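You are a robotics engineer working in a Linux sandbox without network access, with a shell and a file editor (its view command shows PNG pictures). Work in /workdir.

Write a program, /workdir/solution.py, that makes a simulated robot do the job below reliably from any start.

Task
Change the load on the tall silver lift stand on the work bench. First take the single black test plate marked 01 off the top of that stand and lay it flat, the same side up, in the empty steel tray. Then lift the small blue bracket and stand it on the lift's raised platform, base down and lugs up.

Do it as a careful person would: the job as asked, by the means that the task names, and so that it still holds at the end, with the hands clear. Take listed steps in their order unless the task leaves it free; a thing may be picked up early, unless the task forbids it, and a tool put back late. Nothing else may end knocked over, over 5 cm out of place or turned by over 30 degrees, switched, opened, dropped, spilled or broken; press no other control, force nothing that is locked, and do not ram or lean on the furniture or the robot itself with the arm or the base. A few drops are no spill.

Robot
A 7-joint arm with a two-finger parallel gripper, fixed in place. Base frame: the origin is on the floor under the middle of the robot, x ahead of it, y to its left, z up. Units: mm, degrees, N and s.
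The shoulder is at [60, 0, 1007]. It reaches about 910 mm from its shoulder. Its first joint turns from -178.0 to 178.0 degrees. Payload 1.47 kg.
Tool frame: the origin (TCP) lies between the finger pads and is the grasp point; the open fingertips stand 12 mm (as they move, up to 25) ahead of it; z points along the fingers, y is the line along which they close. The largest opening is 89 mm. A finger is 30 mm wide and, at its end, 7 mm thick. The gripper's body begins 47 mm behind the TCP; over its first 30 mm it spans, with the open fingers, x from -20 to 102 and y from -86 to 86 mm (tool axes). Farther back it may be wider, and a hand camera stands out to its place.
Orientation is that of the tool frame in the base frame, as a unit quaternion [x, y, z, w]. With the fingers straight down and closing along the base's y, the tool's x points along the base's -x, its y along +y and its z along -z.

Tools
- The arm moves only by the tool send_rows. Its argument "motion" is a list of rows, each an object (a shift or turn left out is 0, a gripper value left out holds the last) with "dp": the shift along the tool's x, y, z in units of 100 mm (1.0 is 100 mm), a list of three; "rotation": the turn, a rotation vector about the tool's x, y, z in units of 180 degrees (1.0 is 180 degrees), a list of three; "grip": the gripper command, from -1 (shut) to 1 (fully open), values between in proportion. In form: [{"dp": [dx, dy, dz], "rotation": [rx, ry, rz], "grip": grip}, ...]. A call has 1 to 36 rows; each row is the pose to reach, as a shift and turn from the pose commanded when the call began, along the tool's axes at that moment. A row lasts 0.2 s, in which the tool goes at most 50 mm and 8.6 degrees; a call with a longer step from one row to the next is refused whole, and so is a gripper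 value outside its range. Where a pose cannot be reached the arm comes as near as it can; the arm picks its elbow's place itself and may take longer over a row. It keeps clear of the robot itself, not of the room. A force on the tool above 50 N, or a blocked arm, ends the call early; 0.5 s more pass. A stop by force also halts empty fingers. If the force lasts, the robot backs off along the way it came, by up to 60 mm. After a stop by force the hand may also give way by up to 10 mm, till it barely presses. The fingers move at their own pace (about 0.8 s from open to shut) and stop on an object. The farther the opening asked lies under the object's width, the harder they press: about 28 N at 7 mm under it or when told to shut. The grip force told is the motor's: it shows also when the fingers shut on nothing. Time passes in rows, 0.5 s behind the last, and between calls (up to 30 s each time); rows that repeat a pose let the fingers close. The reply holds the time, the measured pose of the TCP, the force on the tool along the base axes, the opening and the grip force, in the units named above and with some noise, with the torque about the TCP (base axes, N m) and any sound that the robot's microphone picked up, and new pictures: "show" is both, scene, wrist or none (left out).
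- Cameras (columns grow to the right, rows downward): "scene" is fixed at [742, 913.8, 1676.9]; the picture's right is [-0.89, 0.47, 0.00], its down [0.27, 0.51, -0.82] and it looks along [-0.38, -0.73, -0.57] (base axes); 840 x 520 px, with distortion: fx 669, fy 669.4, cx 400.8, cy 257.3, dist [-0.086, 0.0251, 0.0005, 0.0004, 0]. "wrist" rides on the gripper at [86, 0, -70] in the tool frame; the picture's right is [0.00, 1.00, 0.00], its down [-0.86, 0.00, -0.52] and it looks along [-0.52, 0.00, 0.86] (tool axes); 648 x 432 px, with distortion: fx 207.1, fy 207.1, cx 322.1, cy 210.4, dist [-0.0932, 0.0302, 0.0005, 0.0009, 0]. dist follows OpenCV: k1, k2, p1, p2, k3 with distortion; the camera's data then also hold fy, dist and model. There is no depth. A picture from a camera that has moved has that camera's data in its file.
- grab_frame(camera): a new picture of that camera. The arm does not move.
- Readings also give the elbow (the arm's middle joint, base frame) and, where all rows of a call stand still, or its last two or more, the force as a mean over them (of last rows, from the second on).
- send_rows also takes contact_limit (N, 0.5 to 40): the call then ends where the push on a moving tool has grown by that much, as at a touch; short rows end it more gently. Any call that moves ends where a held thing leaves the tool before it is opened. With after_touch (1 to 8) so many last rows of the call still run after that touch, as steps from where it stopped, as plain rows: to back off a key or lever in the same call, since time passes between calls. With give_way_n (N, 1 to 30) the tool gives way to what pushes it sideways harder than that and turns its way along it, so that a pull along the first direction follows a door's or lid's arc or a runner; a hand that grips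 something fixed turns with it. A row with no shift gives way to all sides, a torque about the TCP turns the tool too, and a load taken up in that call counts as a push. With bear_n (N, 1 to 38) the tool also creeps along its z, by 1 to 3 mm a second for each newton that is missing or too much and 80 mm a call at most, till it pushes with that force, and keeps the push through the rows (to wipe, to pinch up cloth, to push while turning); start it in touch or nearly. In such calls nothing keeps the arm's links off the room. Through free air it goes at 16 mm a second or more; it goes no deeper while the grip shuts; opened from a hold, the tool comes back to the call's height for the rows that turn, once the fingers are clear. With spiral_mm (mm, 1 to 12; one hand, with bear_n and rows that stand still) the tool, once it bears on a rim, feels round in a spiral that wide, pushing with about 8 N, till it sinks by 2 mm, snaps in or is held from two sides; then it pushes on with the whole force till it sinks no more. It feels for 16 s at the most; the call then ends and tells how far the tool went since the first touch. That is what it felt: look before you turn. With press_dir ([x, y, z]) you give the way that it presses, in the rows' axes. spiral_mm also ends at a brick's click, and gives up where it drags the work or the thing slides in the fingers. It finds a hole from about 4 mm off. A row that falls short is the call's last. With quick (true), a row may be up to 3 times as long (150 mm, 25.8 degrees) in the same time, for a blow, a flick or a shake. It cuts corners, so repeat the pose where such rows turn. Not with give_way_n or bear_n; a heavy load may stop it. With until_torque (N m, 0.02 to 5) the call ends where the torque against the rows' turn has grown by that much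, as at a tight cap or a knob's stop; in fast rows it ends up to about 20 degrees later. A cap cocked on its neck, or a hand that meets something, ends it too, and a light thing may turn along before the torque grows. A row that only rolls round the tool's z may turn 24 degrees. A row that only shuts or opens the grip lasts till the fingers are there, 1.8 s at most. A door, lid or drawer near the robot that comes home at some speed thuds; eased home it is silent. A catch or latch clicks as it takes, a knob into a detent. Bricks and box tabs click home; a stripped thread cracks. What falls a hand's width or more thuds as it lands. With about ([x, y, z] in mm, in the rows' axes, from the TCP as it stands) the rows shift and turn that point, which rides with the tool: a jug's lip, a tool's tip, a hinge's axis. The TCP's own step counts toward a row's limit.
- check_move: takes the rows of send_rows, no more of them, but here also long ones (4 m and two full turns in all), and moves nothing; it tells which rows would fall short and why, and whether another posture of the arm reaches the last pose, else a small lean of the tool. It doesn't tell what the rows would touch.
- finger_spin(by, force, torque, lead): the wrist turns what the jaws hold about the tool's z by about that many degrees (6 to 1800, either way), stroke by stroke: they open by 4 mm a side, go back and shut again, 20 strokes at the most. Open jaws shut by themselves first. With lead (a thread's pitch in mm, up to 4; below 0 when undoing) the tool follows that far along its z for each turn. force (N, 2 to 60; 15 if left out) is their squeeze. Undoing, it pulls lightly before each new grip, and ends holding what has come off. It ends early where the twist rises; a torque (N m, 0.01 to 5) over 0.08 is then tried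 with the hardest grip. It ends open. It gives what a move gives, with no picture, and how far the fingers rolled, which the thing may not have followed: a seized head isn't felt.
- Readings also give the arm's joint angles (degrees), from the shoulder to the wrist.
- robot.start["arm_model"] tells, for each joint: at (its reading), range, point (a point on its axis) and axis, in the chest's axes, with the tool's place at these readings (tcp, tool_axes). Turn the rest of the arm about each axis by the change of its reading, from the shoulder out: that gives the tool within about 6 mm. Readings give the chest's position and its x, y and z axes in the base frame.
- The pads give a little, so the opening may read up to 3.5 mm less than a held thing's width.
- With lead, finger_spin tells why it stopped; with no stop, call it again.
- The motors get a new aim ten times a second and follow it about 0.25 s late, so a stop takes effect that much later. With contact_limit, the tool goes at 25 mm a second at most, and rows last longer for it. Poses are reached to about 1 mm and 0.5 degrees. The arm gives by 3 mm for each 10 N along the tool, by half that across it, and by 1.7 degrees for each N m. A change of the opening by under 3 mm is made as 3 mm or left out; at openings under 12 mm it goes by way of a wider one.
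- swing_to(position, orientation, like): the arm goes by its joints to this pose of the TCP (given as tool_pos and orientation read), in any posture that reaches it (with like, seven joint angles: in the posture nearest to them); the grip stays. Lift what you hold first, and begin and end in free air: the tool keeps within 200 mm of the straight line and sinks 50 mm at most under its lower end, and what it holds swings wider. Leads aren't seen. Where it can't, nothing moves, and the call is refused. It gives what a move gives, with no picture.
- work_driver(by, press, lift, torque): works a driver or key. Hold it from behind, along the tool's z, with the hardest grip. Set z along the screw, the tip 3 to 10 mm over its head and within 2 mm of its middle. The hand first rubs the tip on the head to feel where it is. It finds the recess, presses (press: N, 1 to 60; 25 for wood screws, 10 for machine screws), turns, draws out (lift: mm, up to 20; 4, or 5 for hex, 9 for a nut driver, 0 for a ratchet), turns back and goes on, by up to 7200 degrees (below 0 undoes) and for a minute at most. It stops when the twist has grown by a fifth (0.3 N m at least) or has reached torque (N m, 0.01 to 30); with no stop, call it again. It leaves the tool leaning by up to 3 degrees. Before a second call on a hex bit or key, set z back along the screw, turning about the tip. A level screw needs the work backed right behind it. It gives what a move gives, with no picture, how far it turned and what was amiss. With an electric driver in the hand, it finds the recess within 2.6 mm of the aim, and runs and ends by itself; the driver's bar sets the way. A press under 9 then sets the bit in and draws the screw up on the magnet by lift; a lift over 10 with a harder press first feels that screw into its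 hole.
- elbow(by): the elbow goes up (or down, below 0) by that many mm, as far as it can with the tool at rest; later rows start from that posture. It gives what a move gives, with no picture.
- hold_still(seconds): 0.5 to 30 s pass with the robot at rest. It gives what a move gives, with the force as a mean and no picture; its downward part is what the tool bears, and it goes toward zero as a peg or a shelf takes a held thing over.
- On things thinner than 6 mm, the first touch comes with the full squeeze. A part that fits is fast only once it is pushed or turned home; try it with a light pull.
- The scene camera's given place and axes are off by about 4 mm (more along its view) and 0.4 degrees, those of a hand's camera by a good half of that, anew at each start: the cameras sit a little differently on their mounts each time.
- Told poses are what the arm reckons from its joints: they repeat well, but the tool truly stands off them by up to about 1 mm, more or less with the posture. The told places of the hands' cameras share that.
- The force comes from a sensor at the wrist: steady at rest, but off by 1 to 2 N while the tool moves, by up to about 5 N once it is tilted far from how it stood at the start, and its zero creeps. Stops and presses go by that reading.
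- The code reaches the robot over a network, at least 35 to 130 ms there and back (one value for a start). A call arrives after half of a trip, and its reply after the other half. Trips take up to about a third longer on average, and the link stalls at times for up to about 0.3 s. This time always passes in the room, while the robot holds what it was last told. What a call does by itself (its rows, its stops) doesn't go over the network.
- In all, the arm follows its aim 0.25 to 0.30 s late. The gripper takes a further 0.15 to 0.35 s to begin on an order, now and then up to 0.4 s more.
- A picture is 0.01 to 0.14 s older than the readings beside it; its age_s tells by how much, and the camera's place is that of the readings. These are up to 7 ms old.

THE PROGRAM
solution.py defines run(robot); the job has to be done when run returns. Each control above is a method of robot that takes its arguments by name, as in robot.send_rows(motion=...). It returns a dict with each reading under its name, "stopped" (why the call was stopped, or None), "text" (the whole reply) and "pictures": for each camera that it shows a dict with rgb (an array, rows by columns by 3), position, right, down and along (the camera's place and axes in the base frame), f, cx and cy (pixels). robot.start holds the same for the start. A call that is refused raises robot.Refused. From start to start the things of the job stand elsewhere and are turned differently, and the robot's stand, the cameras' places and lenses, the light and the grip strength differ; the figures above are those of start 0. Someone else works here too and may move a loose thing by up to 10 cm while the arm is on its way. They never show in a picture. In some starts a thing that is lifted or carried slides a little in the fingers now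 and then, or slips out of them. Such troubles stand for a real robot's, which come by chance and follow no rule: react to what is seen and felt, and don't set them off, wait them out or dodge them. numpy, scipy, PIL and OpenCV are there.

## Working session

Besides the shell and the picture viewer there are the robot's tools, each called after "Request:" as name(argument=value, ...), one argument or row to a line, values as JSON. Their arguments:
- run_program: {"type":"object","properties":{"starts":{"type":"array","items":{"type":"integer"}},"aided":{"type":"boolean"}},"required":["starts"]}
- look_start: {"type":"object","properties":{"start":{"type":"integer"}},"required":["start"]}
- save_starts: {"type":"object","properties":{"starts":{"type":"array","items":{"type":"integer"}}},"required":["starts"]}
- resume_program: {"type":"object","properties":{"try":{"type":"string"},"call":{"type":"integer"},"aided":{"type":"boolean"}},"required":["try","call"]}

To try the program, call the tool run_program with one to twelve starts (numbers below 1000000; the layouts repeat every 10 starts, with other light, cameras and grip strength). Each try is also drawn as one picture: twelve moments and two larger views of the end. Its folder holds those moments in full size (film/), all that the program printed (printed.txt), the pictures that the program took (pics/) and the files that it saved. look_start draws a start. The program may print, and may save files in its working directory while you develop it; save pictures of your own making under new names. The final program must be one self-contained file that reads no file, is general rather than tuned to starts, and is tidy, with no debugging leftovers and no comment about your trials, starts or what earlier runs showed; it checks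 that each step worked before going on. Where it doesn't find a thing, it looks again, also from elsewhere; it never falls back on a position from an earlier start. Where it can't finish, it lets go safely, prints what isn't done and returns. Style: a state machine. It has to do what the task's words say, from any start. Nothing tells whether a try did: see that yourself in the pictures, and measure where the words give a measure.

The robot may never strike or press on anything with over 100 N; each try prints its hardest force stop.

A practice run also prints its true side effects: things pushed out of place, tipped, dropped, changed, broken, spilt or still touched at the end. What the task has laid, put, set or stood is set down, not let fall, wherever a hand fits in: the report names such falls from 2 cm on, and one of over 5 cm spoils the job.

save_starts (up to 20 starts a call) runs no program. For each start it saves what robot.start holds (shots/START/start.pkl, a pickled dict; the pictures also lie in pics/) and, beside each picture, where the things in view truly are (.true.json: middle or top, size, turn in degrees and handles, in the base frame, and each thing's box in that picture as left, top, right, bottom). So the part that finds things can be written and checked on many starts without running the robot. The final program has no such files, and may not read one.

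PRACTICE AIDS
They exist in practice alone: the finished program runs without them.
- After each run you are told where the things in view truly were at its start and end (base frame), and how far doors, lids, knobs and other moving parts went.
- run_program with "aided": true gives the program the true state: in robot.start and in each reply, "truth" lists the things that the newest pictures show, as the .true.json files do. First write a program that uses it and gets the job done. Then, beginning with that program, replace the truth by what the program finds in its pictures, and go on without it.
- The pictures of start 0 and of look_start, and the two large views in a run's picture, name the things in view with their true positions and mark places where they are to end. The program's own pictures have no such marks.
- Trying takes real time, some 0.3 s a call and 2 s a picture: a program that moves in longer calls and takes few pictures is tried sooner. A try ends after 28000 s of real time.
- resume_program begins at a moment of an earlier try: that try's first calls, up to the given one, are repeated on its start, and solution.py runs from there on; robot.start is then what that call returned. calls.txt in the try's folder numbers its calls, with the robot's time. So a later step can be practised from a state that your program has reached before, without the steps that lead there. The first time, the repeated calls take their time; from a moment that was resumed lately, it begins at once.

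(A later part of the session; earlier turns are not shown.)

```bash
for _n in 'survey search inspect pick place check review give_up refit_load refit_destination'.split(): _wrap(_n)
_pp = plan_pick
def plan_pick(rig, load):
    w = _pp(rig, load); z = w.tool[:3, 2]
    print(f'   PLAN pick az {heading(w.tool[:3,0]+z):.0f} tilt {np.degrees(np.arctan2(w.tool[2,0], -z[2])):.0f} width {w.grip.width} at {w.grip.tool[:3,3]} cost {w.cost:.2f} J {w.joints.round()}'); return w
_pl = plan_place
def plan_place(rig, load, avoid):
    w, f = _pl(rig, load, avoid); z = w.tool[:3, 2]
    print(f'   PLAN place final {f} {w.tool[:3,3]} az {heading(w.tool[:3,0]+z):.0f} tilt {np.degrees(np.arctan2(w.tool[2,0], -z[2])):.0f} cost {w.cost:.2f} J {w.joints.round()}'); return w, f
def run(robot):
    job = Job(_Spy(robot))
    try: job.run()
    finally: print('\n' * 60, 'END', {k.name: v for k, v in job.tries.items() if v}, 'todo', [l.name for l in job.to_do], ' ' * 3000)
E
cat > dev/build.sh <<'E'
#!/bin/bash
# build.sh [dbg] [extra files]
cd /workdir; cat dev/p1_geometry.py dev/p2_vision.py dev/p3_models.py dev/p4_motion.py dev/p5_job.py > dev/vis.py
cp dev/vis.py solution.py
for f in "$@"; do cat dev/$f.py >> solution.py; done
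python3 -m py_compile solution.py && wc -l solution.py
E
chmod +x dev/build.sh; dev/build.sh dbg
cat > /tmp/a.py <<'E'
import sys; sys.path.insert(0,'dev')
from vis import *
from util import *
class Fake:
    def __init__(s,i): s.start=pickle.load(open(f'shots/{i}/start.pkl','rb'))
t=time.time(); P=Plate(); B=Bracket(); print(len(P.grips),len(B.grips),time.time()-t)
def d(w): z=w.tool[:3,2]; return f'az {heading(w.tool[:3,0]+z):.0f} tilt {np.degrees(np.arctan2(w.tool[2,0], -z[2])):.0f} w {w.grip.width} at {w.grip.tool[:3,3].round(1)} cost {w.cost:.1f} J {w.joints.round().astype(int)}'
for i in range(10):
    T={t['name']:t for c in('scene','wrist') for t in json.load(open(f'shots/{i}/pics/000_{c}.true.json'))['things']}
    job=Job(Fake(i)); rig=job.rig; rig.reading=dict(rig.reading); rig.reading['joint angles']=[45,-20,0,85,0,80,0]
    P.pose=shift(*T['black test plate']['centre'][:2],1215.5)@turn('z',-43); rig.room.set_lift(P.pose@shift(z=-2.5))
    rig.room.tray=shift(*T['parts tray']['top'][:2],900)@turn('z',T['parts tray']['yaw'])
    B.pose=shift(*T['small blue bracket']['centre'][:2],900)@turn('z',T['small blue bracket']['yaw'])
    print(i,'facing',round(job.facing))
    for L in (P,B):
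        t=time.time(); w=plan_pick(rig,L); rig.grip=w.grip; rig.reading['joint angles']=w.joints; p,f=plan_place(rig,L,[]); rig.reading['joint angles']=p.joints
        print('  ',d(w),'->',f,d(p)[:16],d(p).split('cost')[1],f'{time.time()-t:.1f}s')
E
python3 /tmp/a.py
```

```text
1415 solution.py
864 206 0.23176264762878418
0 facing 26
   az 47 tilt 50 w 80.0 at [0.  0.5 6.9] cost 1.7 J [42 -3  0 96  6 38 -8] -> True az 116 tilt 50 w  0.6 J [  35  -14   -4  122   52   74 -101] 1.1s
   az -11 tilt 55 w 28 at [ 9.1 -0.  29.5] cost 2.6 J [ 32 -10   3 121 120 -42 -97] -> True az 47 tilt 55 w   0.6 J [42 -7  0 99  7 33 -9] 1.0s
1 facing 25
   az 47 tilt 30 w 80.0 at [-0.  -2.7  6.3] cost 1.3 J [ 34  -8   0  88   7  71 -13] -> True az 120 tilt 30 w  0.5 J [ 47 -37  -3 134  28  76 -80] 1.2s
   az 26 tilt 35 w 28 at [-4.5  0.  31.9] cost 2.8 J [  75  -41  -19  128  146  -62 -141] -> True az 47 tilt 35 w   0.8 J [ 34 -11   0  90   8  67 -14] 0.8s
2 facing 21
   az 47 tilt 30 w 80.0 at [-0.  -2.7  6.3] cost 1.2 J [ 41 -10   0  90   3  70  -6] -> True az 51 tilt 30 w   0.5 J [ 49 -36   0 139   1  47  -2] 1.1s
   az -39 tilt 35 w 28 at [ 4.5 -0.  31.9] cost 2.0 J [ 32 -36   3 134 -33  73  81] -> True az 47 tilt 35 w   0.5 J [ 41 -12   0  91   4  66  -6] 0.8s
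3 facing 18
   az 47 tilt 30 w 80.0 at [-0.  -2.7  6.3] cost 1.2 J [ 49 -10   0  90  -1  70   2] -> True az 58 tilt 30 w   0.2 J [ 69 -18   0 125  -8  44  15] 1.1s
   az 42 tilt 35 w 28 at [-4.5  0.  31.9] cost 2.1 J [ 25 -46  -1 145  13  48 -24] -> True az 47 tilt 35 w   0.4 J [ 49 -12   0  91  -1  66   2] 0.9s
4 facing 31
   az 47 tilt 40 w 80.0 at [-0.  -1.   6.9] cost 1.5 J [42 -7  0 94  4 54 -6] -> True az 33 tilt 40 w   0.3 J [ 55  -8   1 119 -26  34  40] 1.1s
   az 7 tilt 40 w 28 at [-5.7  0.  31.6] cost 1.9 J [ -2 -21  -1 132  12  30 -19] -> True az 47 tilt 40 w   0.4 J [42 -7  0 89  4 58 -6] 1.0s
5 facing 28
   az 47 tilt 40 w 80.0 at [-0.  -1.   6.9] cost 1.5 J [42 -8  0 94  4 54 -6] -> True az 47 tilt 40 w   0.4 J [ 74 -30 -15 139 -27  33  28] 1.2s
   az -17 tilt 45 w 28 at [-6.9  0.  31.1] cost 2.0 J [ 24 -27  -6 136 -44  40  61] -> True az 47 tilt 45 w   0.4 J [ 42 -11   0  96   5  50  -7] 1.0s
6 facing 30
   az 47 tilt 30 w 80.0 at [-0.  -2.7  6.3] cost 1.2 J [ 41 -10   0  90   3  70  -6] -> True az 47 tilt 30 w   0.4 J [ 79 -37   2 138 -19  55  41] 1.2s
   az 40 tilt 40 w 28 at [ 5.7 -0.  31.6] cost 3.0 J [  -3  -51   23  133 -143  -61  149] -> True az 47 tilt 40 w   0.8 J [ 41 -16   0  98   4  58  -7] 0.9s
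7 facing 21
   az 47 tilt 30 w 80.0 at [-0.  -2.7  6.3] cost 1.2 J [ 49 -10   0  90  -1  70   2] -> True az -37 tilt 30 w  0.6 J [ 51 -23  15 121 -24  88 103] 1.1s
   az -61 tilt 35 w 28 at [-4.5  0.  31.9] cost 1.7 J [ 12 -25  -1 126 -36  70  82] -> True az 47 tilt 35 w   0.5 J [ 49 -12   0  91  -1  66   2] 0.8s
8 facing 32
   az 47 tilt 50 w 80.0 at [0.  0.5 6.9] cost 1.7 J [42 -3  0 96  6 38 -8] -> True az 80 tilt 50 w   0.6 J [ 53 -38  16 148  45  24 -44] 1.0s
   az 146 tilt 55 w 28 at [ 9.1 -0.  29.5] cost 2.3 J [  20   -1   -3  107   43  110 -127] -> True az 47 tilt 55 w   0.6 J [42 -7  0 99  7 33 -9] 1.0s
9 facing 21
   az 47 tilt 30 w 80.0 at [-0.  -2.7  6.3] cost 1.3 J [ 34  -8   0  88   7  71 -13] -> True az 55 tilt 30 w   0.4 J [ 55 -31   0 135   0  45   0] 1.1s
   az -57 tilt 35 w 28 at [-4.5  0.  31.9] cost 2.1 J [ 30 -42   4 136 -33  86  92] -> True az 47 tilt 35 w   0.6 J [ 34 -11   0  90   8  67 -14] 0.6s
```

```bash
cd /workdir && ls && ls dev runs && cat dev/build.sh && wc -l dev/p*.py && cat dev/p1_geometry.py dev/p2_vision.py
```

```text
__pycache__
dev
pics
runs
shots
solution.py
start0
dev:
base.py
build.sh
cam.py
dbg.py
e1.py
e2.py
e3.py
e4.py
kin.py
mont.py
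p1_geometry.py
p2_vision.py
p3_models.py
p4_motion.py
p5_job.py
util.py
vis.py

runs:
002_start1
003_start5
004_start2
005_start1
005_start2
005_start3
006_start1
#!/bin/bash
# build.sh [dbg] [extra files]
cd /workdir; cat dev/p1_geometry.py dev/p2_vision.py dev/p3_models.py dev/p4_motion.py dev/p5_job.py > dev/vis.py
cp dev/vis.py solution.py
for f in "$@"; do cat dev/$f.py >> solution.py; done
python3 -m py_compile solution.py && wc -l solution.py
  170 dev/p1_geometry.py
  269 dev/p2_vision.py
  312 dev/p3_models.py
  295 dev/p4_motion.py
  321 dev/p5_job.py
 1367 total
"""Changes the load on the lift stand: the test plate goes into the tray, the bracket onto the lift.

Things are found by fitting their known shapes to the hand camera's pictures. Grips and postures are
planned on a model of the arm, and a state machine (class Job) does and checks one step after another.
Poses are 4 x 4 matrices in the base frame; units are mm, degrees and N.
"""
import functools
import itertools
from dataclasses import dataclass
from enum import Enum, auto

import cv2
import numpy as np
from scipy.spatial.transform import Rotation

BENCH_Z = 900.0
PLATE_SIZE, PLATE_THICK = 80.0, 5.0
PLATFORM_SIZE = 76.0
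TRAY_SIZE, TRAY_RIM, TRAY_FLOOR = (200.0, 125.0), 22.0, 3.0
FULL_OPENING = 88.9


# ---------------------------------------------------------------- geometry

def shift(x=0.0, y=0.0, z=0.0):
    pose = np.eye(4)
    pose[:3, 3] = x, y, z
    return pose


def turn(axis, degrees):
    pose = np.eye(4)
    pose[:3, :3] = Rotation.from_euler(axis, degrees, degrees=True).as_matrix()
    return pose


def leaning(azimuth, tilt):
    """Hand whose fingers point down, leaning by tilt toward azimuth, with the camera on that side."""
    return turn('z', azimuth) @ turn('y', -tilt) @ turn('x', 180)


def apply(pose, points):
    """Points (n, 3) under a pose, or under each of a stack of poses."""
    return points @ np.swapaxes(pose[..., :3, :3], -1, -2) + pose[..., None, :3, 3]


def heading(vector):
    return np.degrees(np.arctan2(vector[1], vector[0]))


def polar(radius, azimuth):
    return radius * np.array([np.cos(np.radians(azimuth)), np.sin(np.radians(azimuth))])


def slope(pose):
    """Angle between a pose's z axis and the vertical."""
    return np.degrees(np.arccos(np.clip(pose[2, 2], -1, 1)))


def difference(start, end):
    """Shift and rotation vector from one pose to another, in the first one's axes."""
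    step = np.linalg.inv(start) @ end
    return step[:3, 3], Rotation.from_matrix(step[:3, :3]).as_rotvec(degrees=True)


def distance(start, end):
    """Length and angle between two poses."""
    return tuple(np.linalg.norm(part) for part in difference(start, end))


def between(start, end, shares):
    """Poses at the given shares of the straight way between two poses."""
    move, spin = difference(start, end)
    steps = np.tile(np.eye(4), (len(shares), 1, 1))
    steps[:, :3, 3] = np.outer(shares, move)
    steps[:, :3, :3] = Rotation.from_rotvec(np.outer(shares, spin), degrees=True).as_matrix()
    return start @ steps


def nudged(pose, change):
    """A pose shifted along, and turned about its own origin round, the base axes."""
    result = pose.copy()
    result[:3, 3] += change[:3]
    result[:3, :3] = Rotation.from_rotvec(change[3:], degrees=True).as_matrix() @ pose[:3, :3]
    return result


def block(xs, ys, zs):
    return np.array(list(itertools.product(xs, ys, zs)), float)


def filled(corners, spacing):
    """A grid of points throughout a body with eight corners, ordered as block() orders them."""
    grid = corners.reshape(2, 2, 2, 3)
    for axis in range(3):
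        first, last = np.split(grid, 2, axis)
        count = int(np.ceil(np.linalg.norm(last - first, axis=-1).max() / spacing)) + 1
        grid = np.concatenate([first + share * (last - first) for share in np.linspace(0, 1, count)], axis)
    return grid.reshape(-1, 3)


# ---------------------------------------------------------------- shapes, as lists of convex parts

def slab(size, low, high):
    return block((-size / 2, size / 2), (-size / 2, size / 2), (low, high))


def lug(ys):
    profile = [(-15, 7), (15, 7)] + [polar(15, angle) + (0, 23) for angle in range(0, 181, 20)]
    return np.array([(x, y, z) for x, z in profile for y in ys], float)


def tray_body():
    inner = np.array(TRAY_SIZE) / 2 - 7
    rim = [(inner + polar(7, angle)) * signs for angle in (0, 45, 90)
           for signs in itertools.product((-1, 1), repeat=2)]
    return np.array([(x, y, z) for x, y in rim for z in (0, TRAY_RIM)])


PLATE_SHAPE = [slab(PLATE_SIZE, -PLATE_THICK / 2, PLATE_THICK / 2)]
PLATFORM_SHAPE = [slab(PLATFORM_SIZE, -4, 0)]
TRAY_SHAPE = [tray_body()]
BRACKET_SHAPE = [block((-35, 35), (-14, 14), (0, 7)), lug((-14, -7)), lug((7, 14))]

# Room taken by the lift, from its platform's top, with x pointing away from the robot.
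LIFT_BOXES = np.array([[(-38, -38, -5), (38, 38, 0)],          # platform
                       [(-10, 53, -200), (10, 100, 0)],        # upright with the limit switch
                       [(-6, 68, 0), (6, 92, 25)],             # the switch's arm
                       [(-10, -94, -200), (10, -70, -4)],      # plain upright
                       [(-45, -100, -190), (80, 100, -70)],    # yoke and lever
                       [(-35, -35, -320), (90, 35, -190)]],    # post and hoses
                      float)


def fingertip_z(opening):
    """How far the fingertips stand ahead of the TCP: their linkage carries them forward as they shut."""
    return np.sqrt(55.0 ** 2 - (35.5 - (FULL_OPENING - opening) / 2) ** 2) - 30.0


def finger_pair(opening, width, ys, zs):
    """Two boxes that ride with the fingers; ys count outward from the pads and zs from the tips."""
    return [block((-width / 2, width / 2), side * (opening / 2 + np.array(ys)), fingertip_z(opening) + np.array(zs))
            for side in (-1, 1)]


def finger_shape(opening):
    return finger_pair(opening, 30, (0, 7), (-37, 0)) + finger_pair(opening, 30, (7, 11), (-37, -21))


def hand_shape(opening):
    """The hand without its fingers: two links, the body, the box on its back and the camera."""
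    root, half = fingertip_z(opening) - 37, opening / 2
    links = [np.array([(x, side * y, z) for x in (-15, 15)
                       for y, z in ((half, root), (20, -75), (half + 16, root), (half / 2 + 66, -75))])
             for side in (-1, 1)]
    body = np.array([(sx * x, sy * 56, z) for sx in (-1, 1) for sy in (-1, 1) for x, z in ((21, -46), (40, -130))])
    return links + [body, block((-56, -30), (-18, 18), (-115, -78)), block((72, 108), (-20, 20), (-88, -54))]


def resting(shape, orientation, z):
    """Pose in which a shape, so turned, touches the level z, with its middle over the origin."""
    points = apply(orientation, np.vstack(shape))
    middle = (points.min(0) + points.max(0)) / 2
    return shift(-middle[0], -middle[1], z - points[:, 2].min()) @ orientation


def lowest(shape, pose):
    return apply(pose, np.vstack(shape))[:, 2].min()


# ---------------------------------------------------------------- vision

class View:
    """One picture, its colours scaled so that the bench is (1, 1, 1), with its camera."""

    def __init__(self, picture, offset=(0, 0, 0)):
        self.axes = np.array([picture['right'], picture['down'], picture['along']], float)
        self.origin = np.array(picture['position'], float) + np.array(offset) @ self.axes
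        self.focus = np.array([picture['f'], picture.get('fy', picture['f'])], float)
        self.centre = np.array([picture['cx'], picture['cy']], float)
        self.lens = np.array(picture.get('dist', np.zeros(5)), float)

        rgb = cv2.GaussianBlur(np.asarray(picture['rgb'], np.float32), (0, 0), 0.6)
        red, green, blue = cv2.split(rgb)
        level = (red + green) / 2
        wood = (level > 80) & (blue < 0.65 * level) & (blue > 0.35 * level) & (abs(green - 1.08 * red) < 0.17 * level)
        self.colour = rgb / (np.median(rgb[wood], axis=0) if wood.any() else np.float32([155, 165, 80]))
        red, green, blue = cv2.split(self.colour)
        self.light = (red + green) / 2
        self.yellow = (self.light - 0.6 * blue) / 0.4          # bench 1, grey 0, blue below 0
        self.bench = (self.yellow > 0.55 * self.light + 0.03) & (abs(green - red) < 0.13 * self.light + 0.02)
        self.blue = self.yellow < -0.35 * self.light - 0.15
        self.visible = np.ones(self.light.shape, bool)

    def local(self, points):
        return (points - self.origin) @ self.axes.T

    def project(self, points):
        local = self.local(points)
        x, y = np.moveaxis(np.clip(local[..., :2] / np.maximum(local[..., 2:], 1.0), -3, 3), -1, 0)
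        k1, k2, p1, p2, k3 = self.lens
        r2 = x * x + y * y
        gain = 1 + r2 * (k1 + r2 * (k2 + r2 * k3))
        bent = np.stack([x * gain + 2 * p1 * x * y + p2 * (r2 + 2 * x * x),
                         y * gain + 2 * p2 * x * y + p1 * (r2 + 2 * y * y)], -1)
        return bent * self.focus + self.centre

    def sample(self, image, pixels):
        """An image's values at a 2-D array of pixel positions; 0 outside of the picture."""
        return cv2.remap(image.astype(np.float32, copy=False), pixels.astype(np.float32), None, cv2.INTER_LINEAR)

    def rim(self, points, spacing):
        """Points round the outline of a convex part, about spacing pixels apart, and the way it runs there."""
        local = self.local(points)
        flat = local[:, :2] / np.maximum(local[:, 2:], 1.0)
        order = cv2.convexHull(flat.astype(np.float32), returnPoints=False)[:, 0]
        along, ways = [], []
        for a, b in zip(order, np.roll(order, -1)):
            count = int(np.clip(np.linalg.norm(flat[b] - flat[a]) * self.focus[0] / spacing + 0.5, 1, 80))
            way = points[b] - points[a]
            along.append(points[a] + np.outer((np.arange(count) + 0.5) / count, way))
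            ways.append(np.tile(way / max(np.linalg.norm(way), 1e-6), (count, 1)))
        return np.vstack(along), np.vstack(ways)

    def silhouette(self, shape, pose, grow=0):
        mask = np.zeros(self.light.shape, np.uint8)
        for part in shape:
            pixels = self.project(self.rim(apply(pose, part), 1.5)[0])
            cv2.fillPoly(mask, [np.round(pixels * 8).astype(np.int32)], 1, shift=3)
        return cv2.dilate(mask, np.ones((2 * grow + 1,) * 2, np.uint8)) > 0

    def hide(self, shape, pose, grow):
        self.visible &= ~self.silhouette(shape, pose, grow)

    def outline(self, shape, pose):
        """Points on a shape's outline, in its own frame, with their pixels and outward normals."""
        rims = [self.rim(apply(pose, part), 3.0) for part in shape]
        polygons = [self.project(points).astype(np.float32) for points, _ in rims]
        found = []
        for index, (points, ways) in enumerate(rims):
            pixels = self.project(points)
            runs = self.project(points + 0.2 * ways) - pixels
            normals = np.c_[runs[:, 1], -runs[:, 0]] / np.maximum(np.linalg.norm(runs, axis=1), 1e-9)[:, None]
            outer = np.array([all(cv2.pointPolygonTest(polygon, tuple(pixel), False) < 0
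                                  for other, polygon in enumerate(polygons) if other != index)
                              for pixel in pixels + normals])
            found.append(np.c_[apply(np.linalg.inv(pose), points), pixels, normals][outer])
        return np.split(np.vstack(found), [3, 5], axis=1)

    def edges(self, pixels, normals, reach, cue):
        """Offset and strength of the best edge along each normal; strength -1 where the place is hidden."""
        steps = np.arange(-reach - 0.5, reach + 0.75, 0.5)
        lines = pixels[:, None] + steps[:, None] * normals[:, None]
        values = self.sample(getattr(self, cue), lines)
        rise = values[:, 2:] - values[:, :-2]
        if cue == 'colour':
            rise = np.linalg.norm(rise, axis=-1) / np.sqrt(3)
        free = self.sample(self.visible, lines) > 0.99
        rise = np.where(free[:, 2:] & free[:, :-2], rise, 0)
        steps = steps[1:-1]
        peak = (rise[:, 1:-1] >= rise[:, :-2]) & (rise[:, 1:-1] > rise[:, 2:])
        merit = np.sqrt(np.maximum(rise[:, 1:-1], 0)) * peak * np.exp(-(steps[1:-1] / reach) ** 2)
        best, rows = merit.argmax(1) + 1, np.arange(len(rise))
        before, top, after = (rise[rows, best + k] for k in (-1, 0, 1))
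        offsets = steps[best] + 0.25 * (after - before) / np.maximum(2 * top - before - after, 1e-6)
        strength = np.where(merit.max(1) > 0, top, 0)
        return np.clip(offsets, -reach, reach), np.where(free[:, len(steps) // 2 + 1], strength, -1)


def level_grid(middle, reach, cell, z):
    """Points of a square grid on a level; rows run along y, columns along x."""
    steps = np.arange(-reach, reach + cell / 2, cell)
    x, y = np.meshgrid(middle[0] + steps, middle[1] + steps)
    return np.dstack([x, y, np.full_like(x, z)])


# How far a fit may shift along and turn about the base axes.
SLIDING = np.array([50, 50, 0, 0, 0, 20.0])
LEVEL = np.array([50, 50, 30, 0, 0, 20.0])
LOOSE = np.array([50, 50, 30, 20, 20, 20.0])
FAINTEST_EDGE = 0.025


@dataclass
class Fit:
    pose: np.ndarray
    support: float     # share of the visible outline that lies on an edge, in the worst view
    seen: float        # share of the outline that is visible, in the best view

    def good(self, support=0.7, seen=0.35):
        return self.support >= support and self.seen >= seen


def fit_outline(shape, pose, views, cue, freedom, reach=8.0):
    """Moves a shape until its outline lies on the edges in the views, looking up to reach pixels away."""
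    free = np.flatnonzero(freedom)
    total = np.zeros(len(free))
    for span in np.maximum(reach * np.array([1, 1, 0.7, 0.7, 0.5, 0.35, 0.25, 0, 0]), 2.0):
        matrix, vector = np.diag(freedom[free] ** -2.0), -total * freedom[free] ** -2.0
        for view in views:
            points, pixels, normals = view.outline(shape, pose)
            offsets, strength = view.edges(pixels, normals, span, cue)
            weights = np.clip(strength / (4 * FAINTEST_EDGE), 0, 1) / (1 + (offsets / (0.35 * span)) ** 2)
            rates = np.column_stack([
                ((view.project(apply(nudged(pose, 0.1 * np.eye(6)[k]), points)) - pixels) * normals).sum(1) / 0.1
                for k in free])
            matrix += rates.T @ (rates * weights[:, None])
            vector += rates.T @ (offsets * weights)
        change = np.zeros(6)
        change[free] = np.linalg.solve(matrix, vector)
        total += change[free]
        pose = nudged(pose, change)
    supports, seen = [], [0.0]
    for view in views:
        offsets, strength = view.edges(*view.outline(shape, pose)[1:], 3.0, cue)
        seen.append(np.mean(strength >= 0))
        if seen[-1] > 0.25:
            supports.append(np.mean(((abs(offsets) < 1.5) & (strength > FAINTEST_EDGE))[strength >= 0]))
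    return Fit(pose, min(supports, default=0.0), max(seen))


def mount_offset(picture, tool, opening):
    """How far the hand camera sits off its told place, judged by the fingertips in its picture, or None."""
    view = View(picture)
    view.hide(finger_pair(opening, 34, (9, 14), (-45, -19)) + finger_pair(opening, 34, (-4, 14), (-45, -30)), tool, 3)
    fit = Fit(tool, 0, 0)
    for reach in (10, 3):
        fit = fit_outline(finger_pair(opening, 29, (0.3, 7.8), (-40, -1.7)), fit.pose, [view], 'light',
                          np.array([3, 3, 3, 0, 0, 0.0]), reach)
    return view.axes @ (tool - fit.pose)[:3, 3] if fit.good(0.75) else None


def plain_rectangles(view, size, z, middle, reach, count):
    """The best matches, as (score, pose), for a level rectangle with a plain top that is not bench."""
    cell = min(size) / 28
    grid = level_grid(middle, reach, cell, z)
    pixels = view.project(grid)
    seen = cv2.erode(np.float32(view.sample(view.visible, pixels) > 0.99), np.ones((3, 3), np.uint8))
    colour = cv2.GaussianBlur(view.sample(view.colour, pixels), (0, 0), 0.8)
    gx, gy = (cv2.Sobel(colour, -1, *order, scale=1 / 8) for order in ((1, 0), (0, 1)))
    xx, yy, xy = (gx * gx).mean(2), (gy * gy).mean(2), (gx * gy).mean(2)
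    edge = (xx + yy) / (xx + yy + FAINTEST_EDGE ** 2) * seen
    double_angle = (xx - yy + 2j * xy) / (xx + yy + 1e-9) * edge
    unfit = np.maximum(edge, view.sample(view.bench, pixels) * seen)

    half = np.array(size) / 2
    window = level_grid((0, 0), cell * np.ceil(np.hypot(*half) / cell + 2), cell, 0)
    best, best_yaw = np.full(seen.shape, -1.0), np.zeros(seen.shape)
    for yaw in range(0, 90 if size[0] == size[1] else 180, 6):
        u, v = np.moveaxis(abs(window @ turn('z', yaw)[:3, :2]) - half, -1, 0)
        ends, sides = np.exp(-(u / cell) ** 2) * (v < 0), np.exp(-(v / cell) ** 2) * (u < 0)
        inside = np.float32((u < -3 * cell) & (v < -3 * cell))
        across = np.float32((double_angle * np.exp(-2j * np.radians(yaw))).real)
        length = (ends + sides).sum()
        score = cv2.filter2D(across, -1, ends - sides) / np.maximum(cv2.filter2D(seen, -1, ends + sides), length / 2)
        score -= cv2.filter2D(unfit, -1, inside) / np.maximum(cv2.filter2D(seen, -1, inside), 10)
        best_yaw[score > best] = yaw
        best = np.maximum(best, score)
    matches = []
    for _ in range(count):
        spot = np.unravel_index(best.argmax(), best.shape)
        matches.append((best[spot], shift(*grid[spot]) @ turn('z', best_yaw[spot])))
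        best[np.linalg.norm(grid - grid[spot], axis=-1) < min(size) / 3] = -1
    return [match for match in matches if match[0] > 0.15]


def find_rectangle(shape, size, levels, views, cue, freedom, middle, reach, support=0.7):
    """The best fit of a flat rectangular thing whose top is at about one of the levels, or None."""
    top = np.vstack(shape)[:, 2].max()
    matches = [match for view in views for z in levels for match in plain_rectangles(view, size, z, middle, reach, 2)]
    matches.sort(key=lambda match: -match[0])
    fits = [(score, fit_outline(shape, pose @ shift(z=-top), views, cue, freedom, 6.0)) for score, pose in matches[:6]]
    fits = [(score + fit.support, fit) for score, fit in fits if fit.good(support)]
    return max(fits, key=lambda item: item[0])[1] if fits else None


def shows_mark(view, pose):
    """Whether the face of the plate that is turned to the camera bears the white number in a corner."""
    side = np.sign((view.origin - pose[:3, 3]) @ pose[:3, 2])
    grid = level_grid((0, 0), 37, 0.5, side * PLATE_THICK / 2)
    pixels = view.project(apply(pose, grid))
    face = view.sample(view.light, pixels)
    ground = cv2.morphologyEx(cv2.GaussianBlur(face, (0, 0), 1.5), cv2.MORPH_OPEN, np.ones((25, 25), np.uint8))
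    corners = (abs(grid[..., :2]).min(-1) > 20) & (abs(grid[..., :2]).max(-1) < 36)
    writing = (face - ground > 0.09) & corners & (view.sample(view.visible, pixels) > 0.99)
    return writing.sum() > 40


def blue_spots(view, z):
    """Places on a level where a patch of blue, about as large as the bracket, lies clear of other things."""
    count, labels, stats, _ = cv2.connectedComponentsWithStats(
        cv2.morphologyEx(np.uint8(view.blue & view.visible), cv2.MORPH_CLOSE, np.ones((3, 3), np.uint8)))
    spots = []
    for label in range(1, count):
        if stats[label, cv2.CC_STAT_AREA] < 25:
            continue
        pixel = np.argwhere(labels == label).mean(0)[::-1]
        flat = cv2.undistortPoints(((pixel - view.centre) / view.focus)[None, None], np.eye(3), view.lens)[0, 0]
        ray = np.append(flat, 1) @ view.axes
        depth = (z - view.origin[2]) / min(ray[2], -1e-6)
        area = stats[label, cv2.CC_STAT_AREA] * (depth / view.focus[0]) ** 2 / np.linalg.norm(ray)
        if 500 < area < 4500 and depth < 1500:
            spots.append(view.origin + depth * ray)
    return spots


def blue_overlap(views, pose):
    """Intersection over union of the bracket's silhouette and the blue near it, in the worst view."""
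    overlaps = []
    for view in views:
        body = view.silhouette(BRACKET_SHAPE, pose) & view.visible
        near = view.silhouette([block((-50, 50), (-30, 30), (-12, 50))], pose) & view.visible
        if body.sum() > 30:
            overlaps.append((body & view.blue).sum() / (body | view.blue & near).sum())
    return min(overlaps, default=0.0)


# The ways in which the bracket can lie: on its base, on its side, or on its lugs and one end.
BRACKET_LIES = [(np.eye(4), 180), (turn('x', 90), 360), (turn('y', 131.4), 360)]


def match_bracket(views, spot, z):
    """The lie of the bracket near a spot on the level z that explains the views best, as (overlap, pose)."""
    fits = []
    for orientation, period in BRACKET_LIES:
        guesses = [shift(*spot[:2]) @ resting(BRACKET_SHAPE, turn('z', yaw) @ orientation, z)
                   for yaw in range(0, period, 20)]
        guesses.sort(key=lambda pose: -blue_overlap(views, pose))
        for guess in guesses[:period // 120]:
            pose = fit_outline(BRACKET_SHAPE, guess, views, 'yellow', SLIDING).pose
            fits.append((blue_overlap(views, pose), pose))
    fits.sort(key=lambda item: -item[0])
    if len(views) > 1:
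        for _, guess in fits[:3]:
            pose = fit_outline(BRACKET_SHAPE, guess, views, 'yellow', LOOSE).pose
            fits.append((blue_overlap(views, pose) - 0.04, pose))
    return max(fits, key=lambda item: item[0])
```

```bash
cd /workdir && cat dev/p3_models.py
```

```text
# ---------------------------------------------------------------- the arm and the room

class Arm:
    """Kinematics for many postures at once."""

    def __init__(self, start):
        model = start['arm_model']
        chest, tool = shift(*start['chest position']), shift(*model['tcp'])
        chest[:3, :3], tool[:3, :3] = np.transpose(start['chest axes']), np.transpose(model['tool_axes'])
        self.tool = chest @ tool
        self.tool[:3, :3] = Rotation.from_matrix(self.tool[:3, :3]).as_matrix()
        self.points = apply(chest, np.array(model['point'], float))
        self.axes = np.array(model['axis']) @ chest[:3, :3].T
        self.axes /= np.linalg.norm(self.axes, axis=1, keepdims=True)
        self.zero = np.array(model['at'], float)
        self.low, self.high = np.array(model['range'], float).T
        self.low[3] = 35.0                                     # keeps the elbow from stretching out
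        self.shoulder = self.points[1]

    def forward(self, joints):
        """The tool's poses, and a point on and the direction of each joint's axis."""
        frames = np.tile(np.eye(4), (len(joints), 1, 1))
        points, axes = [], []
        for point, axis, angles in zip(self.points, self.axes, np.radians(joints - self.zero).T):
            points.append(frames[:, :3, :3] @ point + frames[:, :3, 3])
            axes.append(frames[:, :3, :3] @ axis)
            step = np.tile(np.eye(4), (len(joints), 1, 1))
            step[:, :3, :3] = Rotation.from_rotvec(np.outer(angles, axis)).as_matrix()
            step[:, :3, 3] = point - step[:, :3, :3] @ point
            frames = frames @ step
        return frames @ self.tool, np.stack(points, 1), np.stack(axes, 1)

    def strain(self, joints):
        """Cost of each joint's angle: high near its limits, and for an elbow or wrist turned aside."""
        margin = np.maximum(np.minimum(joints - self.low, self.high - joints), 0)
        return 2 * np.exp(-margin / 10) + (joints / 90) ** 2 * np.array([0, 0, 0.6, 0, 0.1, 0, 0])

    def solve(self, poses, joints, rounds):
        """Postures near the given ones that reach the poses, and whether each does so within the limits."""
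        for left in range(rounds, -1, -1):
            tools, points, axes = self.forward(joints)
            twist = Rotation.from_matrix(poses[:, :3, :3] @ np.swapaxes(tools[:, :3, :3], 1, 2)).as_rotvec()
            error = np.c_[(poses - tools)[:, :3, 3] / 250, twist]
            if left == 0:
                break
            rates = np.concatenate([np.cross(axes, tools[:, None, :3, 3] - points) / 250, axes], 2)
            ease = np.clip(self.strain(joints - 1) - self.strain(joints + 1), -0.05, 0.05) * (left > 3)
            wanted = error - (ease[:, None] @ rates)[:, 0]
            gains = np.linalg.solve(np.swapaxes(rates, 1, 2) @ rates + 1e-3 * np.eye(6), wanted[..., None])
            step = np.degrees(ease + (rates @ gains)[..., 0])
            joints = joints + step * 25 / np.maximum(abs(step).max(1, keepdims=True), 25)
            joints[:, ::2] = (joints[:, ::2] + 180) % 360 - 180
            joints[:, 1::2] = np.clip(joints[:, 1::2], self.low[1::2], self.high[1::2])
        inside = np.minimum(joints - self.low, self.high - joints).min(1) > 5
        return joints, inside & (abs(error).max(1) < 0.01)

    def seeds(self, poses):
        """Postures to start from, several for each pose: the elbow up and the wrist in different ways."""
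        wrists = list(itertools.product((0, 90, 170, -90), (60, -60)))
        joints = np.array([[heading(pose[:3, 3] - 200 * pose[:3, 2] - self.shoulder), 0, 0, 110, *wrist, 0]
                           for pose in poses for wrist in wrists], float)
        left = np.swapaxes(self.forward(joints)[0][:, :3, :3], 1, 2) @ np.repeat(poses, len(wrists), 0)[:, :3, :3]
        joints[:, 6] = np.degrees(np.arctan2(left[:, 1, 0] - left[:, 0, 1], left[:, 0, 0] + left[:, 1, 1]))
        return joints.reshape(len(poses), len(wrists), 7)

    def follow(self, poses, joints):
        """The postures along a row of close poses, or None where the arm cannot follow them smoothly."""
        path = [joints]
        for pose in poses:
            solved, reached = self.solve(pose[None], path[-1][None], 5)
            if not reached[0] or abs(solved[0] - path[-1]).max() > 60:
                return None
            path.append(solved[0])
        return np.array(path[1:])

    def spheres(self, joints):
        """Centres and radii of spheres that cover the arm from the hand's flange to the elbow."""
        tools, points, _ = self.forward(joints)
        elbow, wrist = points[:, 3:4], points[:, 5:6]
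        forearm = wrist + np.linspace(0, 1, 6)[:, None] * (elbow - wrist)
        flange = apply(tools, np.array([[0, 0, -150.0], [0, 0, -200], [0, 0, -247]]))
        return np.concatenate([flange, forearm], 1), np.array([52, 52, 55] + [65] * 6)


@functools.lru_cache(maxsize=None)
def hand_spheres(opening):
    """Points that fill the hand, and the room that each of them needs."""
    fingers = np.vstack([filled(part, 5) for part in finger_shape(opening)])
    rest = np.vstack([filled(part, 15) for part in hand_shape(opening)])
    return np.vstack([fingers, rest]), np.r_[np.zeros(len(fingers)), np.full(len(rest), 4.0)]


class Room:
    """What is known of the bench: the lift, the tray, and where other things lie."""
    CELL, REACH = 3.0, 900.0

    def __init__(self, shoulder):
        self.shoulder = shoulder
        self.lift = self.tray = None
        self.grid = level_grid(shoulder, self.REACH, self.CELL, BENCH_Z)
        self.seen = np.zeros(self.grid.shape[:2], bool)
        self.bare = np.zeros_like(self.seen)
        self.heights = np.zeros(self.seen.shape)

    def set_lift(self, platform):
        """Takes a level pose on the platform's top, of which any side may face the robot."""
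        yaw = heading(platform[:3, 0])
        yaw += 90 * np.round((heading(platform[:3, 3] - self.shoulder) - yaw) / 90)
        self.lift = shift(*platform[:3, 3]) @ turn('z', yaw)

    def at_lift(self, pose):
        return self.lift is not None and np.linalg.norm((pose - self.lift)[:3, 3]) < 90

    def tray_margin(self, points):
        """How far points lie inside of the tray's outer edge."""
        return (np.array(TRAY_SIZE) / 2 - abs(apply(np.linalg.inv(self.tray), points)[..., :2])).min(-1)

    def level_at(self, spot):
        """Height of the surface that a thing at this spot would lie on."""
        if self.at_lift(shift(*spot)):
            return self.lift[2, 3]
        return BENCH_Z + TRAY_FLOOR * (self.tray is not None and self.tray_margin(spot[None])[0] > 0)

    def forget(self):
        self.seen[:] = self.bare[:] = False

    def note(self, view):
        pixels = view.project(self.grid)
        visible = view.sample(view.visible, pixels) > 0.99
        self.seen |= visible
        self.bare |= visible & (view.sample(view.bench, pixels) > 0.99)

    def cells(self, points):
        index = np.round((points[..., :2] - self.grid[0, 0, :2]) / self.CELL).astype(int)
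        return np.clip(index, 0, len(self.grid) - 1)

    def footprint(self, shape, pose, grow):
        mask = np.zeros(self.seen.shape, np.uint8)
        cv2.fillConvexPoly(mask, cv2.convexHull(np.int32(self.cells(apply(pose, np.vstack(shape))))), 1)
        return cv2.dilate(mask, self.disc(2 * grow)) > 0

    def disc(self, diameter):
        return cv2.getStructuringElement(cv2.MORPH_ELLIPSE, (int(diameter / self.CELL) // 2 * 2 + 1,) * 2)

    def update(self, shape, pose, thin_things=True):
        """Makes the height map, without the thing in hand. Other things are taken to be the taller the wider."""
        self.bare |= self.footprint(shape, pose, 6) & (pose[2, 3] < BENCH_Z + 60)
        if self.tray is not None:
            self.bare |= self.footprint(TRAY_SHAPE, self.tray, 9)
        top = np.zeros(self.seen.shape, np.uint8)
        if self.bare.any():
            cv2.fillConvexPoly(top, cv2.convexHull(cv2.findNonZero(np.uint8(self.bare))), 1)
        things = np.uint8(self.seen & ~self.bare) & cv2.erode(top, self.disc(30))
        self.heights[:] = 0
        for width, height in ((6, 9 * thin_things), (24, 45), (100, 120)):
            self.heights[cv2.morphologyEx(things, cv2.MORPH_OPEN, self.disc(width)) > 0] = height
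        if self.tray is not None:
            margin = self.tray_margin(self.grid)
            self.heights[margin > -3] = TRAY_RIM
            self.heights[margin > 7] = TRAY_FLOOR

    def clearance(self, points, radii):
        """For each set of spheres, the least gap to the bench, the things on it and the lift."""
        column, row = np.moveaxis(self.cells(points), -1, 0)
        gaps = points[..., 2] - BENCH_Z - self.heights[row, column]
        if self.lift is not None:
            local = apply(np.linalg.inv(self.lift), points)
            near = abs(local[..., :2]).max(-1) < 220
            for low, high in LIFT_BOXES:
                outside = np.maximum(low - local[near], local[near] - high)
                gaps[near] = np.minimum(gaps[near], np.linalg.norm(np.maximum(outside, 0), axis=1)
                                        + np.minimum(outside.max(1), 0))
        return (gaps - radii).min(-1)

    def free_spots(self, near):
        """A few well separated places on the bare bench, handy for the arm and not far from a given one."""
        room = cv2.distanceTransform(np.uint8(self.bare & (self.heights == 0)), cv2.DIST_L2, 5) * self.CELL
        radius = np.linalg.norm((self.grid - self.shoulder)[..., :2], axis=-1)
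        merit = np.minimum(room, 110) - 0.25 * abs(radius - 440) - 0.1 * np.linalg.norm(self.grid - near, axis=-1)
        merit[room < 62] = -np.inf
        spots = []
        while len(spots) < 3 and np.isfinite(merit.max()):
            spots.append(self.grid[np.unravel_index(merit.argmax(), merit.shape)])
            merit[np.linalg.norm(self.grid - spots[-1], axis=-1) < 80] = -np.inf
        return spots

    def approach(self, tool):
        """The poses passed on the way to a grip: the gate, out in the open, and the hover just over it."""
        up = np.array([0, 0, 1.0]) - tool[2, 1] * tool[:3, 1]
        if self.at_lift(tool):
            hover = shift(*32 * up) @ tool
            return shift(*-125 * self.lift[:3, 0] + (0, 0, 10)) @ hover, hover
        hover = shift(*65 * up) @ tool
        return shift(z=110) @ hover, hover


# ---------------------------------------------------------------- the two loads

@dataclass(eq=False)
class Grip:
    tool: np.ndarray       # the tool's pose in the load's frame
    width: float
    opening: float         # before and after the hold
    cost: float
    failures: int = 0


def centred(orientation, width, low, inside, middle):
    """The tool pose, so turned, whose fingers come down to low and touch the load round x = middle.

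    The fingers close along y; inside(x, z) tells where they meet the load. Also gives the share of a pad in touch.
    """
    pad = apply(orientation, filled(finger_shape(width)[0], 1.0))
    rise, slide = low - pad[:, 2].min(), middle - pad[pad[:, 2].argmin(), 0]
    for _ in range(4):
        touching = inside(pad[:, 0] + slide, pad[:, 2] + rise)
        if touching.any():
            slide = middle - pad[touching, 0].mean()
    return shift(slide, 0, rise) @ orientation, max(touching.mean(), 1e-3)


class Plate:
    name = 'the test plate'
    task = 'lay the test plate in the tray, the same side up'
    shape, cue = PLATE_SHAPE, 'colour'

    def __init__(self):
        self.pose = None       # its z axis comes out of the marked face
        self.grips = []
        for tilt, depth, off in itertools.product((-30, -15, 0, 15, 30, 35, 40, 45, 50, 55, 60, 65),
                                                  (12, 6, -0.4), (0, -18, 18)):
            tool, share = centred(leaning(0, tilt), PLATE_SIZE, -PLATE_THICK / 2 - depth,
                                  lambda x, z: abs(z) < PLATE_THICK / 2, off)
            cost = 0.2 / np.sqrt(share) + 0.25 * (12 - depth) + abs(tilt) / 60 + abs(off) / 12
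            self.grips += [Grip(turn('x', flip) @ turn('z', yaw) @ tool, PLATE_SIZE, 85.8, cost)
                           for flip in (0, 180) for yaw in range(0, 360, 90)]

    def leads(self, views, room):
        matches = [match for view in views for z in (BENCH_Z + 5, BENCH_Z + 30)
                   for match in plain_rectangles(view, (PLATE_SIZE,) * 2, z, room.lift[:3, 3] * 0.7, 450, 3)]
        return [pose[:3, 3] for _, pose in sorted(matches, key=lambda match: -match[0])]

    def recognise(self, views, spot, room):
        level = room.level_at(spot)
        fit = find_rectangle(self.shape, (PLATE_SIZE,) * 2, (level + 5, level + 25), views, self.cue, LOOSE, spot, 170)
        if fit is None:
            return None
        pose, level = fit.pose, room.level_at(fit.pose[:3, 3])
        if not -5 < lowest(self.shape, pose) - level < 50:
            return None
        if slope(pose) < 2.5 and abs(pose[2, 3] - level - PLATE_THICK / 2) < 2.5:
            flat = shift(*pose[:2, 3], level + PLATE_THICK / 2) @ turn('z', heading(pose[:3, 0]))
            pose = fit_outline(self.shape, flat, views, self.cue, SLIDING, 3).pose
        if any(shows_mark(view, pose) for view in views):
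            return pose
        return pose @ turn('x', 180) if pose[2, 3] > level + 1 else None

    def goals(self, room):
        return [(room.tray @ shift(x, 0, TRAY_FLOOR + PLATE_THICK / 2) @ turn('z', yaw), abs(x) / 60)
                for x in (0, -30, 30) for yaw in range(0, 360, 90)]

    def halfway_lies(self):
        """Ways to put it down for a new grip, the more useful first: face up, or standing on an edge."""
        return [[np.eye(4)], [turn('y', 90) @ turn('z', yaw) for yaw in range(0, 360, 90)]]

    def is_placed(self, room):
        return (slope(self.pose) < 4 and room.tray_margin(apply(self.pose, self.shape[0])).min() > 0
                and self.pose[2, 3] < BENCH_Z + TRAY_FLOOR + PLATE_THICK + 2)


class Bracket:
    name = 'the blue bracket'
    task = "stand the blue bracket on the lift's platform"
    shape, cue = BRACKET_SHAPE, 'yellow'

    def __init__(self):
        self.pose = None
        self.grips = []
        for tilt, low in itertools.product([*range(-30, 30, 15), *range(30, 106, 5)], (3, 9, 15)):
            over_faces = centred(leaning(0, tilt), 28, low,
                                 lambda x, z: (z < 23) & (abs(x) < 15) | (np.hypot(x, z - 23) < 15), 0)
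            over_flanks = centred(leaning(0, tilt), 30, low + 5, lambda x, z: (z < 23) & (abs(abs(x) - 10.5) < 3.5), 0)
            for (tool, share), width, yaws in ((over_faces, 28, (0, 180)), (over_flanks, 30, (90, 270))):
                cost = 0.5 / np.sqrt(share) + abs(tilt) / 60 + low / 15 + (width > 28)
                self.grips += [Grip(turn('z', yaw) @ tool, width, 54.0, cost) for yaw in yaws if share > 0.02]

    def leads(self, views, room):
        spots = [spot for view in views for spot in blue_spots(view, BENCH_Z + 17)]
        return sorted(spots, key=lambda spot: np.linalg.norm(spot - room.shoulder))

    def recognise(self, views, spot, room):
        level = room.level_at(spot)
        spots = [min(found, key=lambda other: np.linalg.norm(other - spot))
                 for found in (blue_spots(view, level + 17) for view in views) if found]
        if not spots or np.linalg.norm(np.mean(spots, 0) - spot) > 250:
            return None
        spot = np.mean(spots, 0)
        overlap, pose = match_bracket(views, spot, room.level_at(spot))
        return pose if overlap > 0.62 else None

    def goals(self, room):
        return [(room.lift @ turn('z', yaw), 0.0) for yaw in range(0, 360, 90)]

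    def halfway_lies(self):
        """Ways to put it down for a new grip: on its base, or so near to that that it settles there."""
        return [[np.eye(4)], [turn('y', tilt) for tilt in (-35, -20, 20, 35)]]

    def is_placed(self, room):
        x, y, z = difference(room.lift, self.pose)[0]
        return slope(self.pose) < 8 and max(abs(x), abs(y)) < 18 and abs(z) < 6
```

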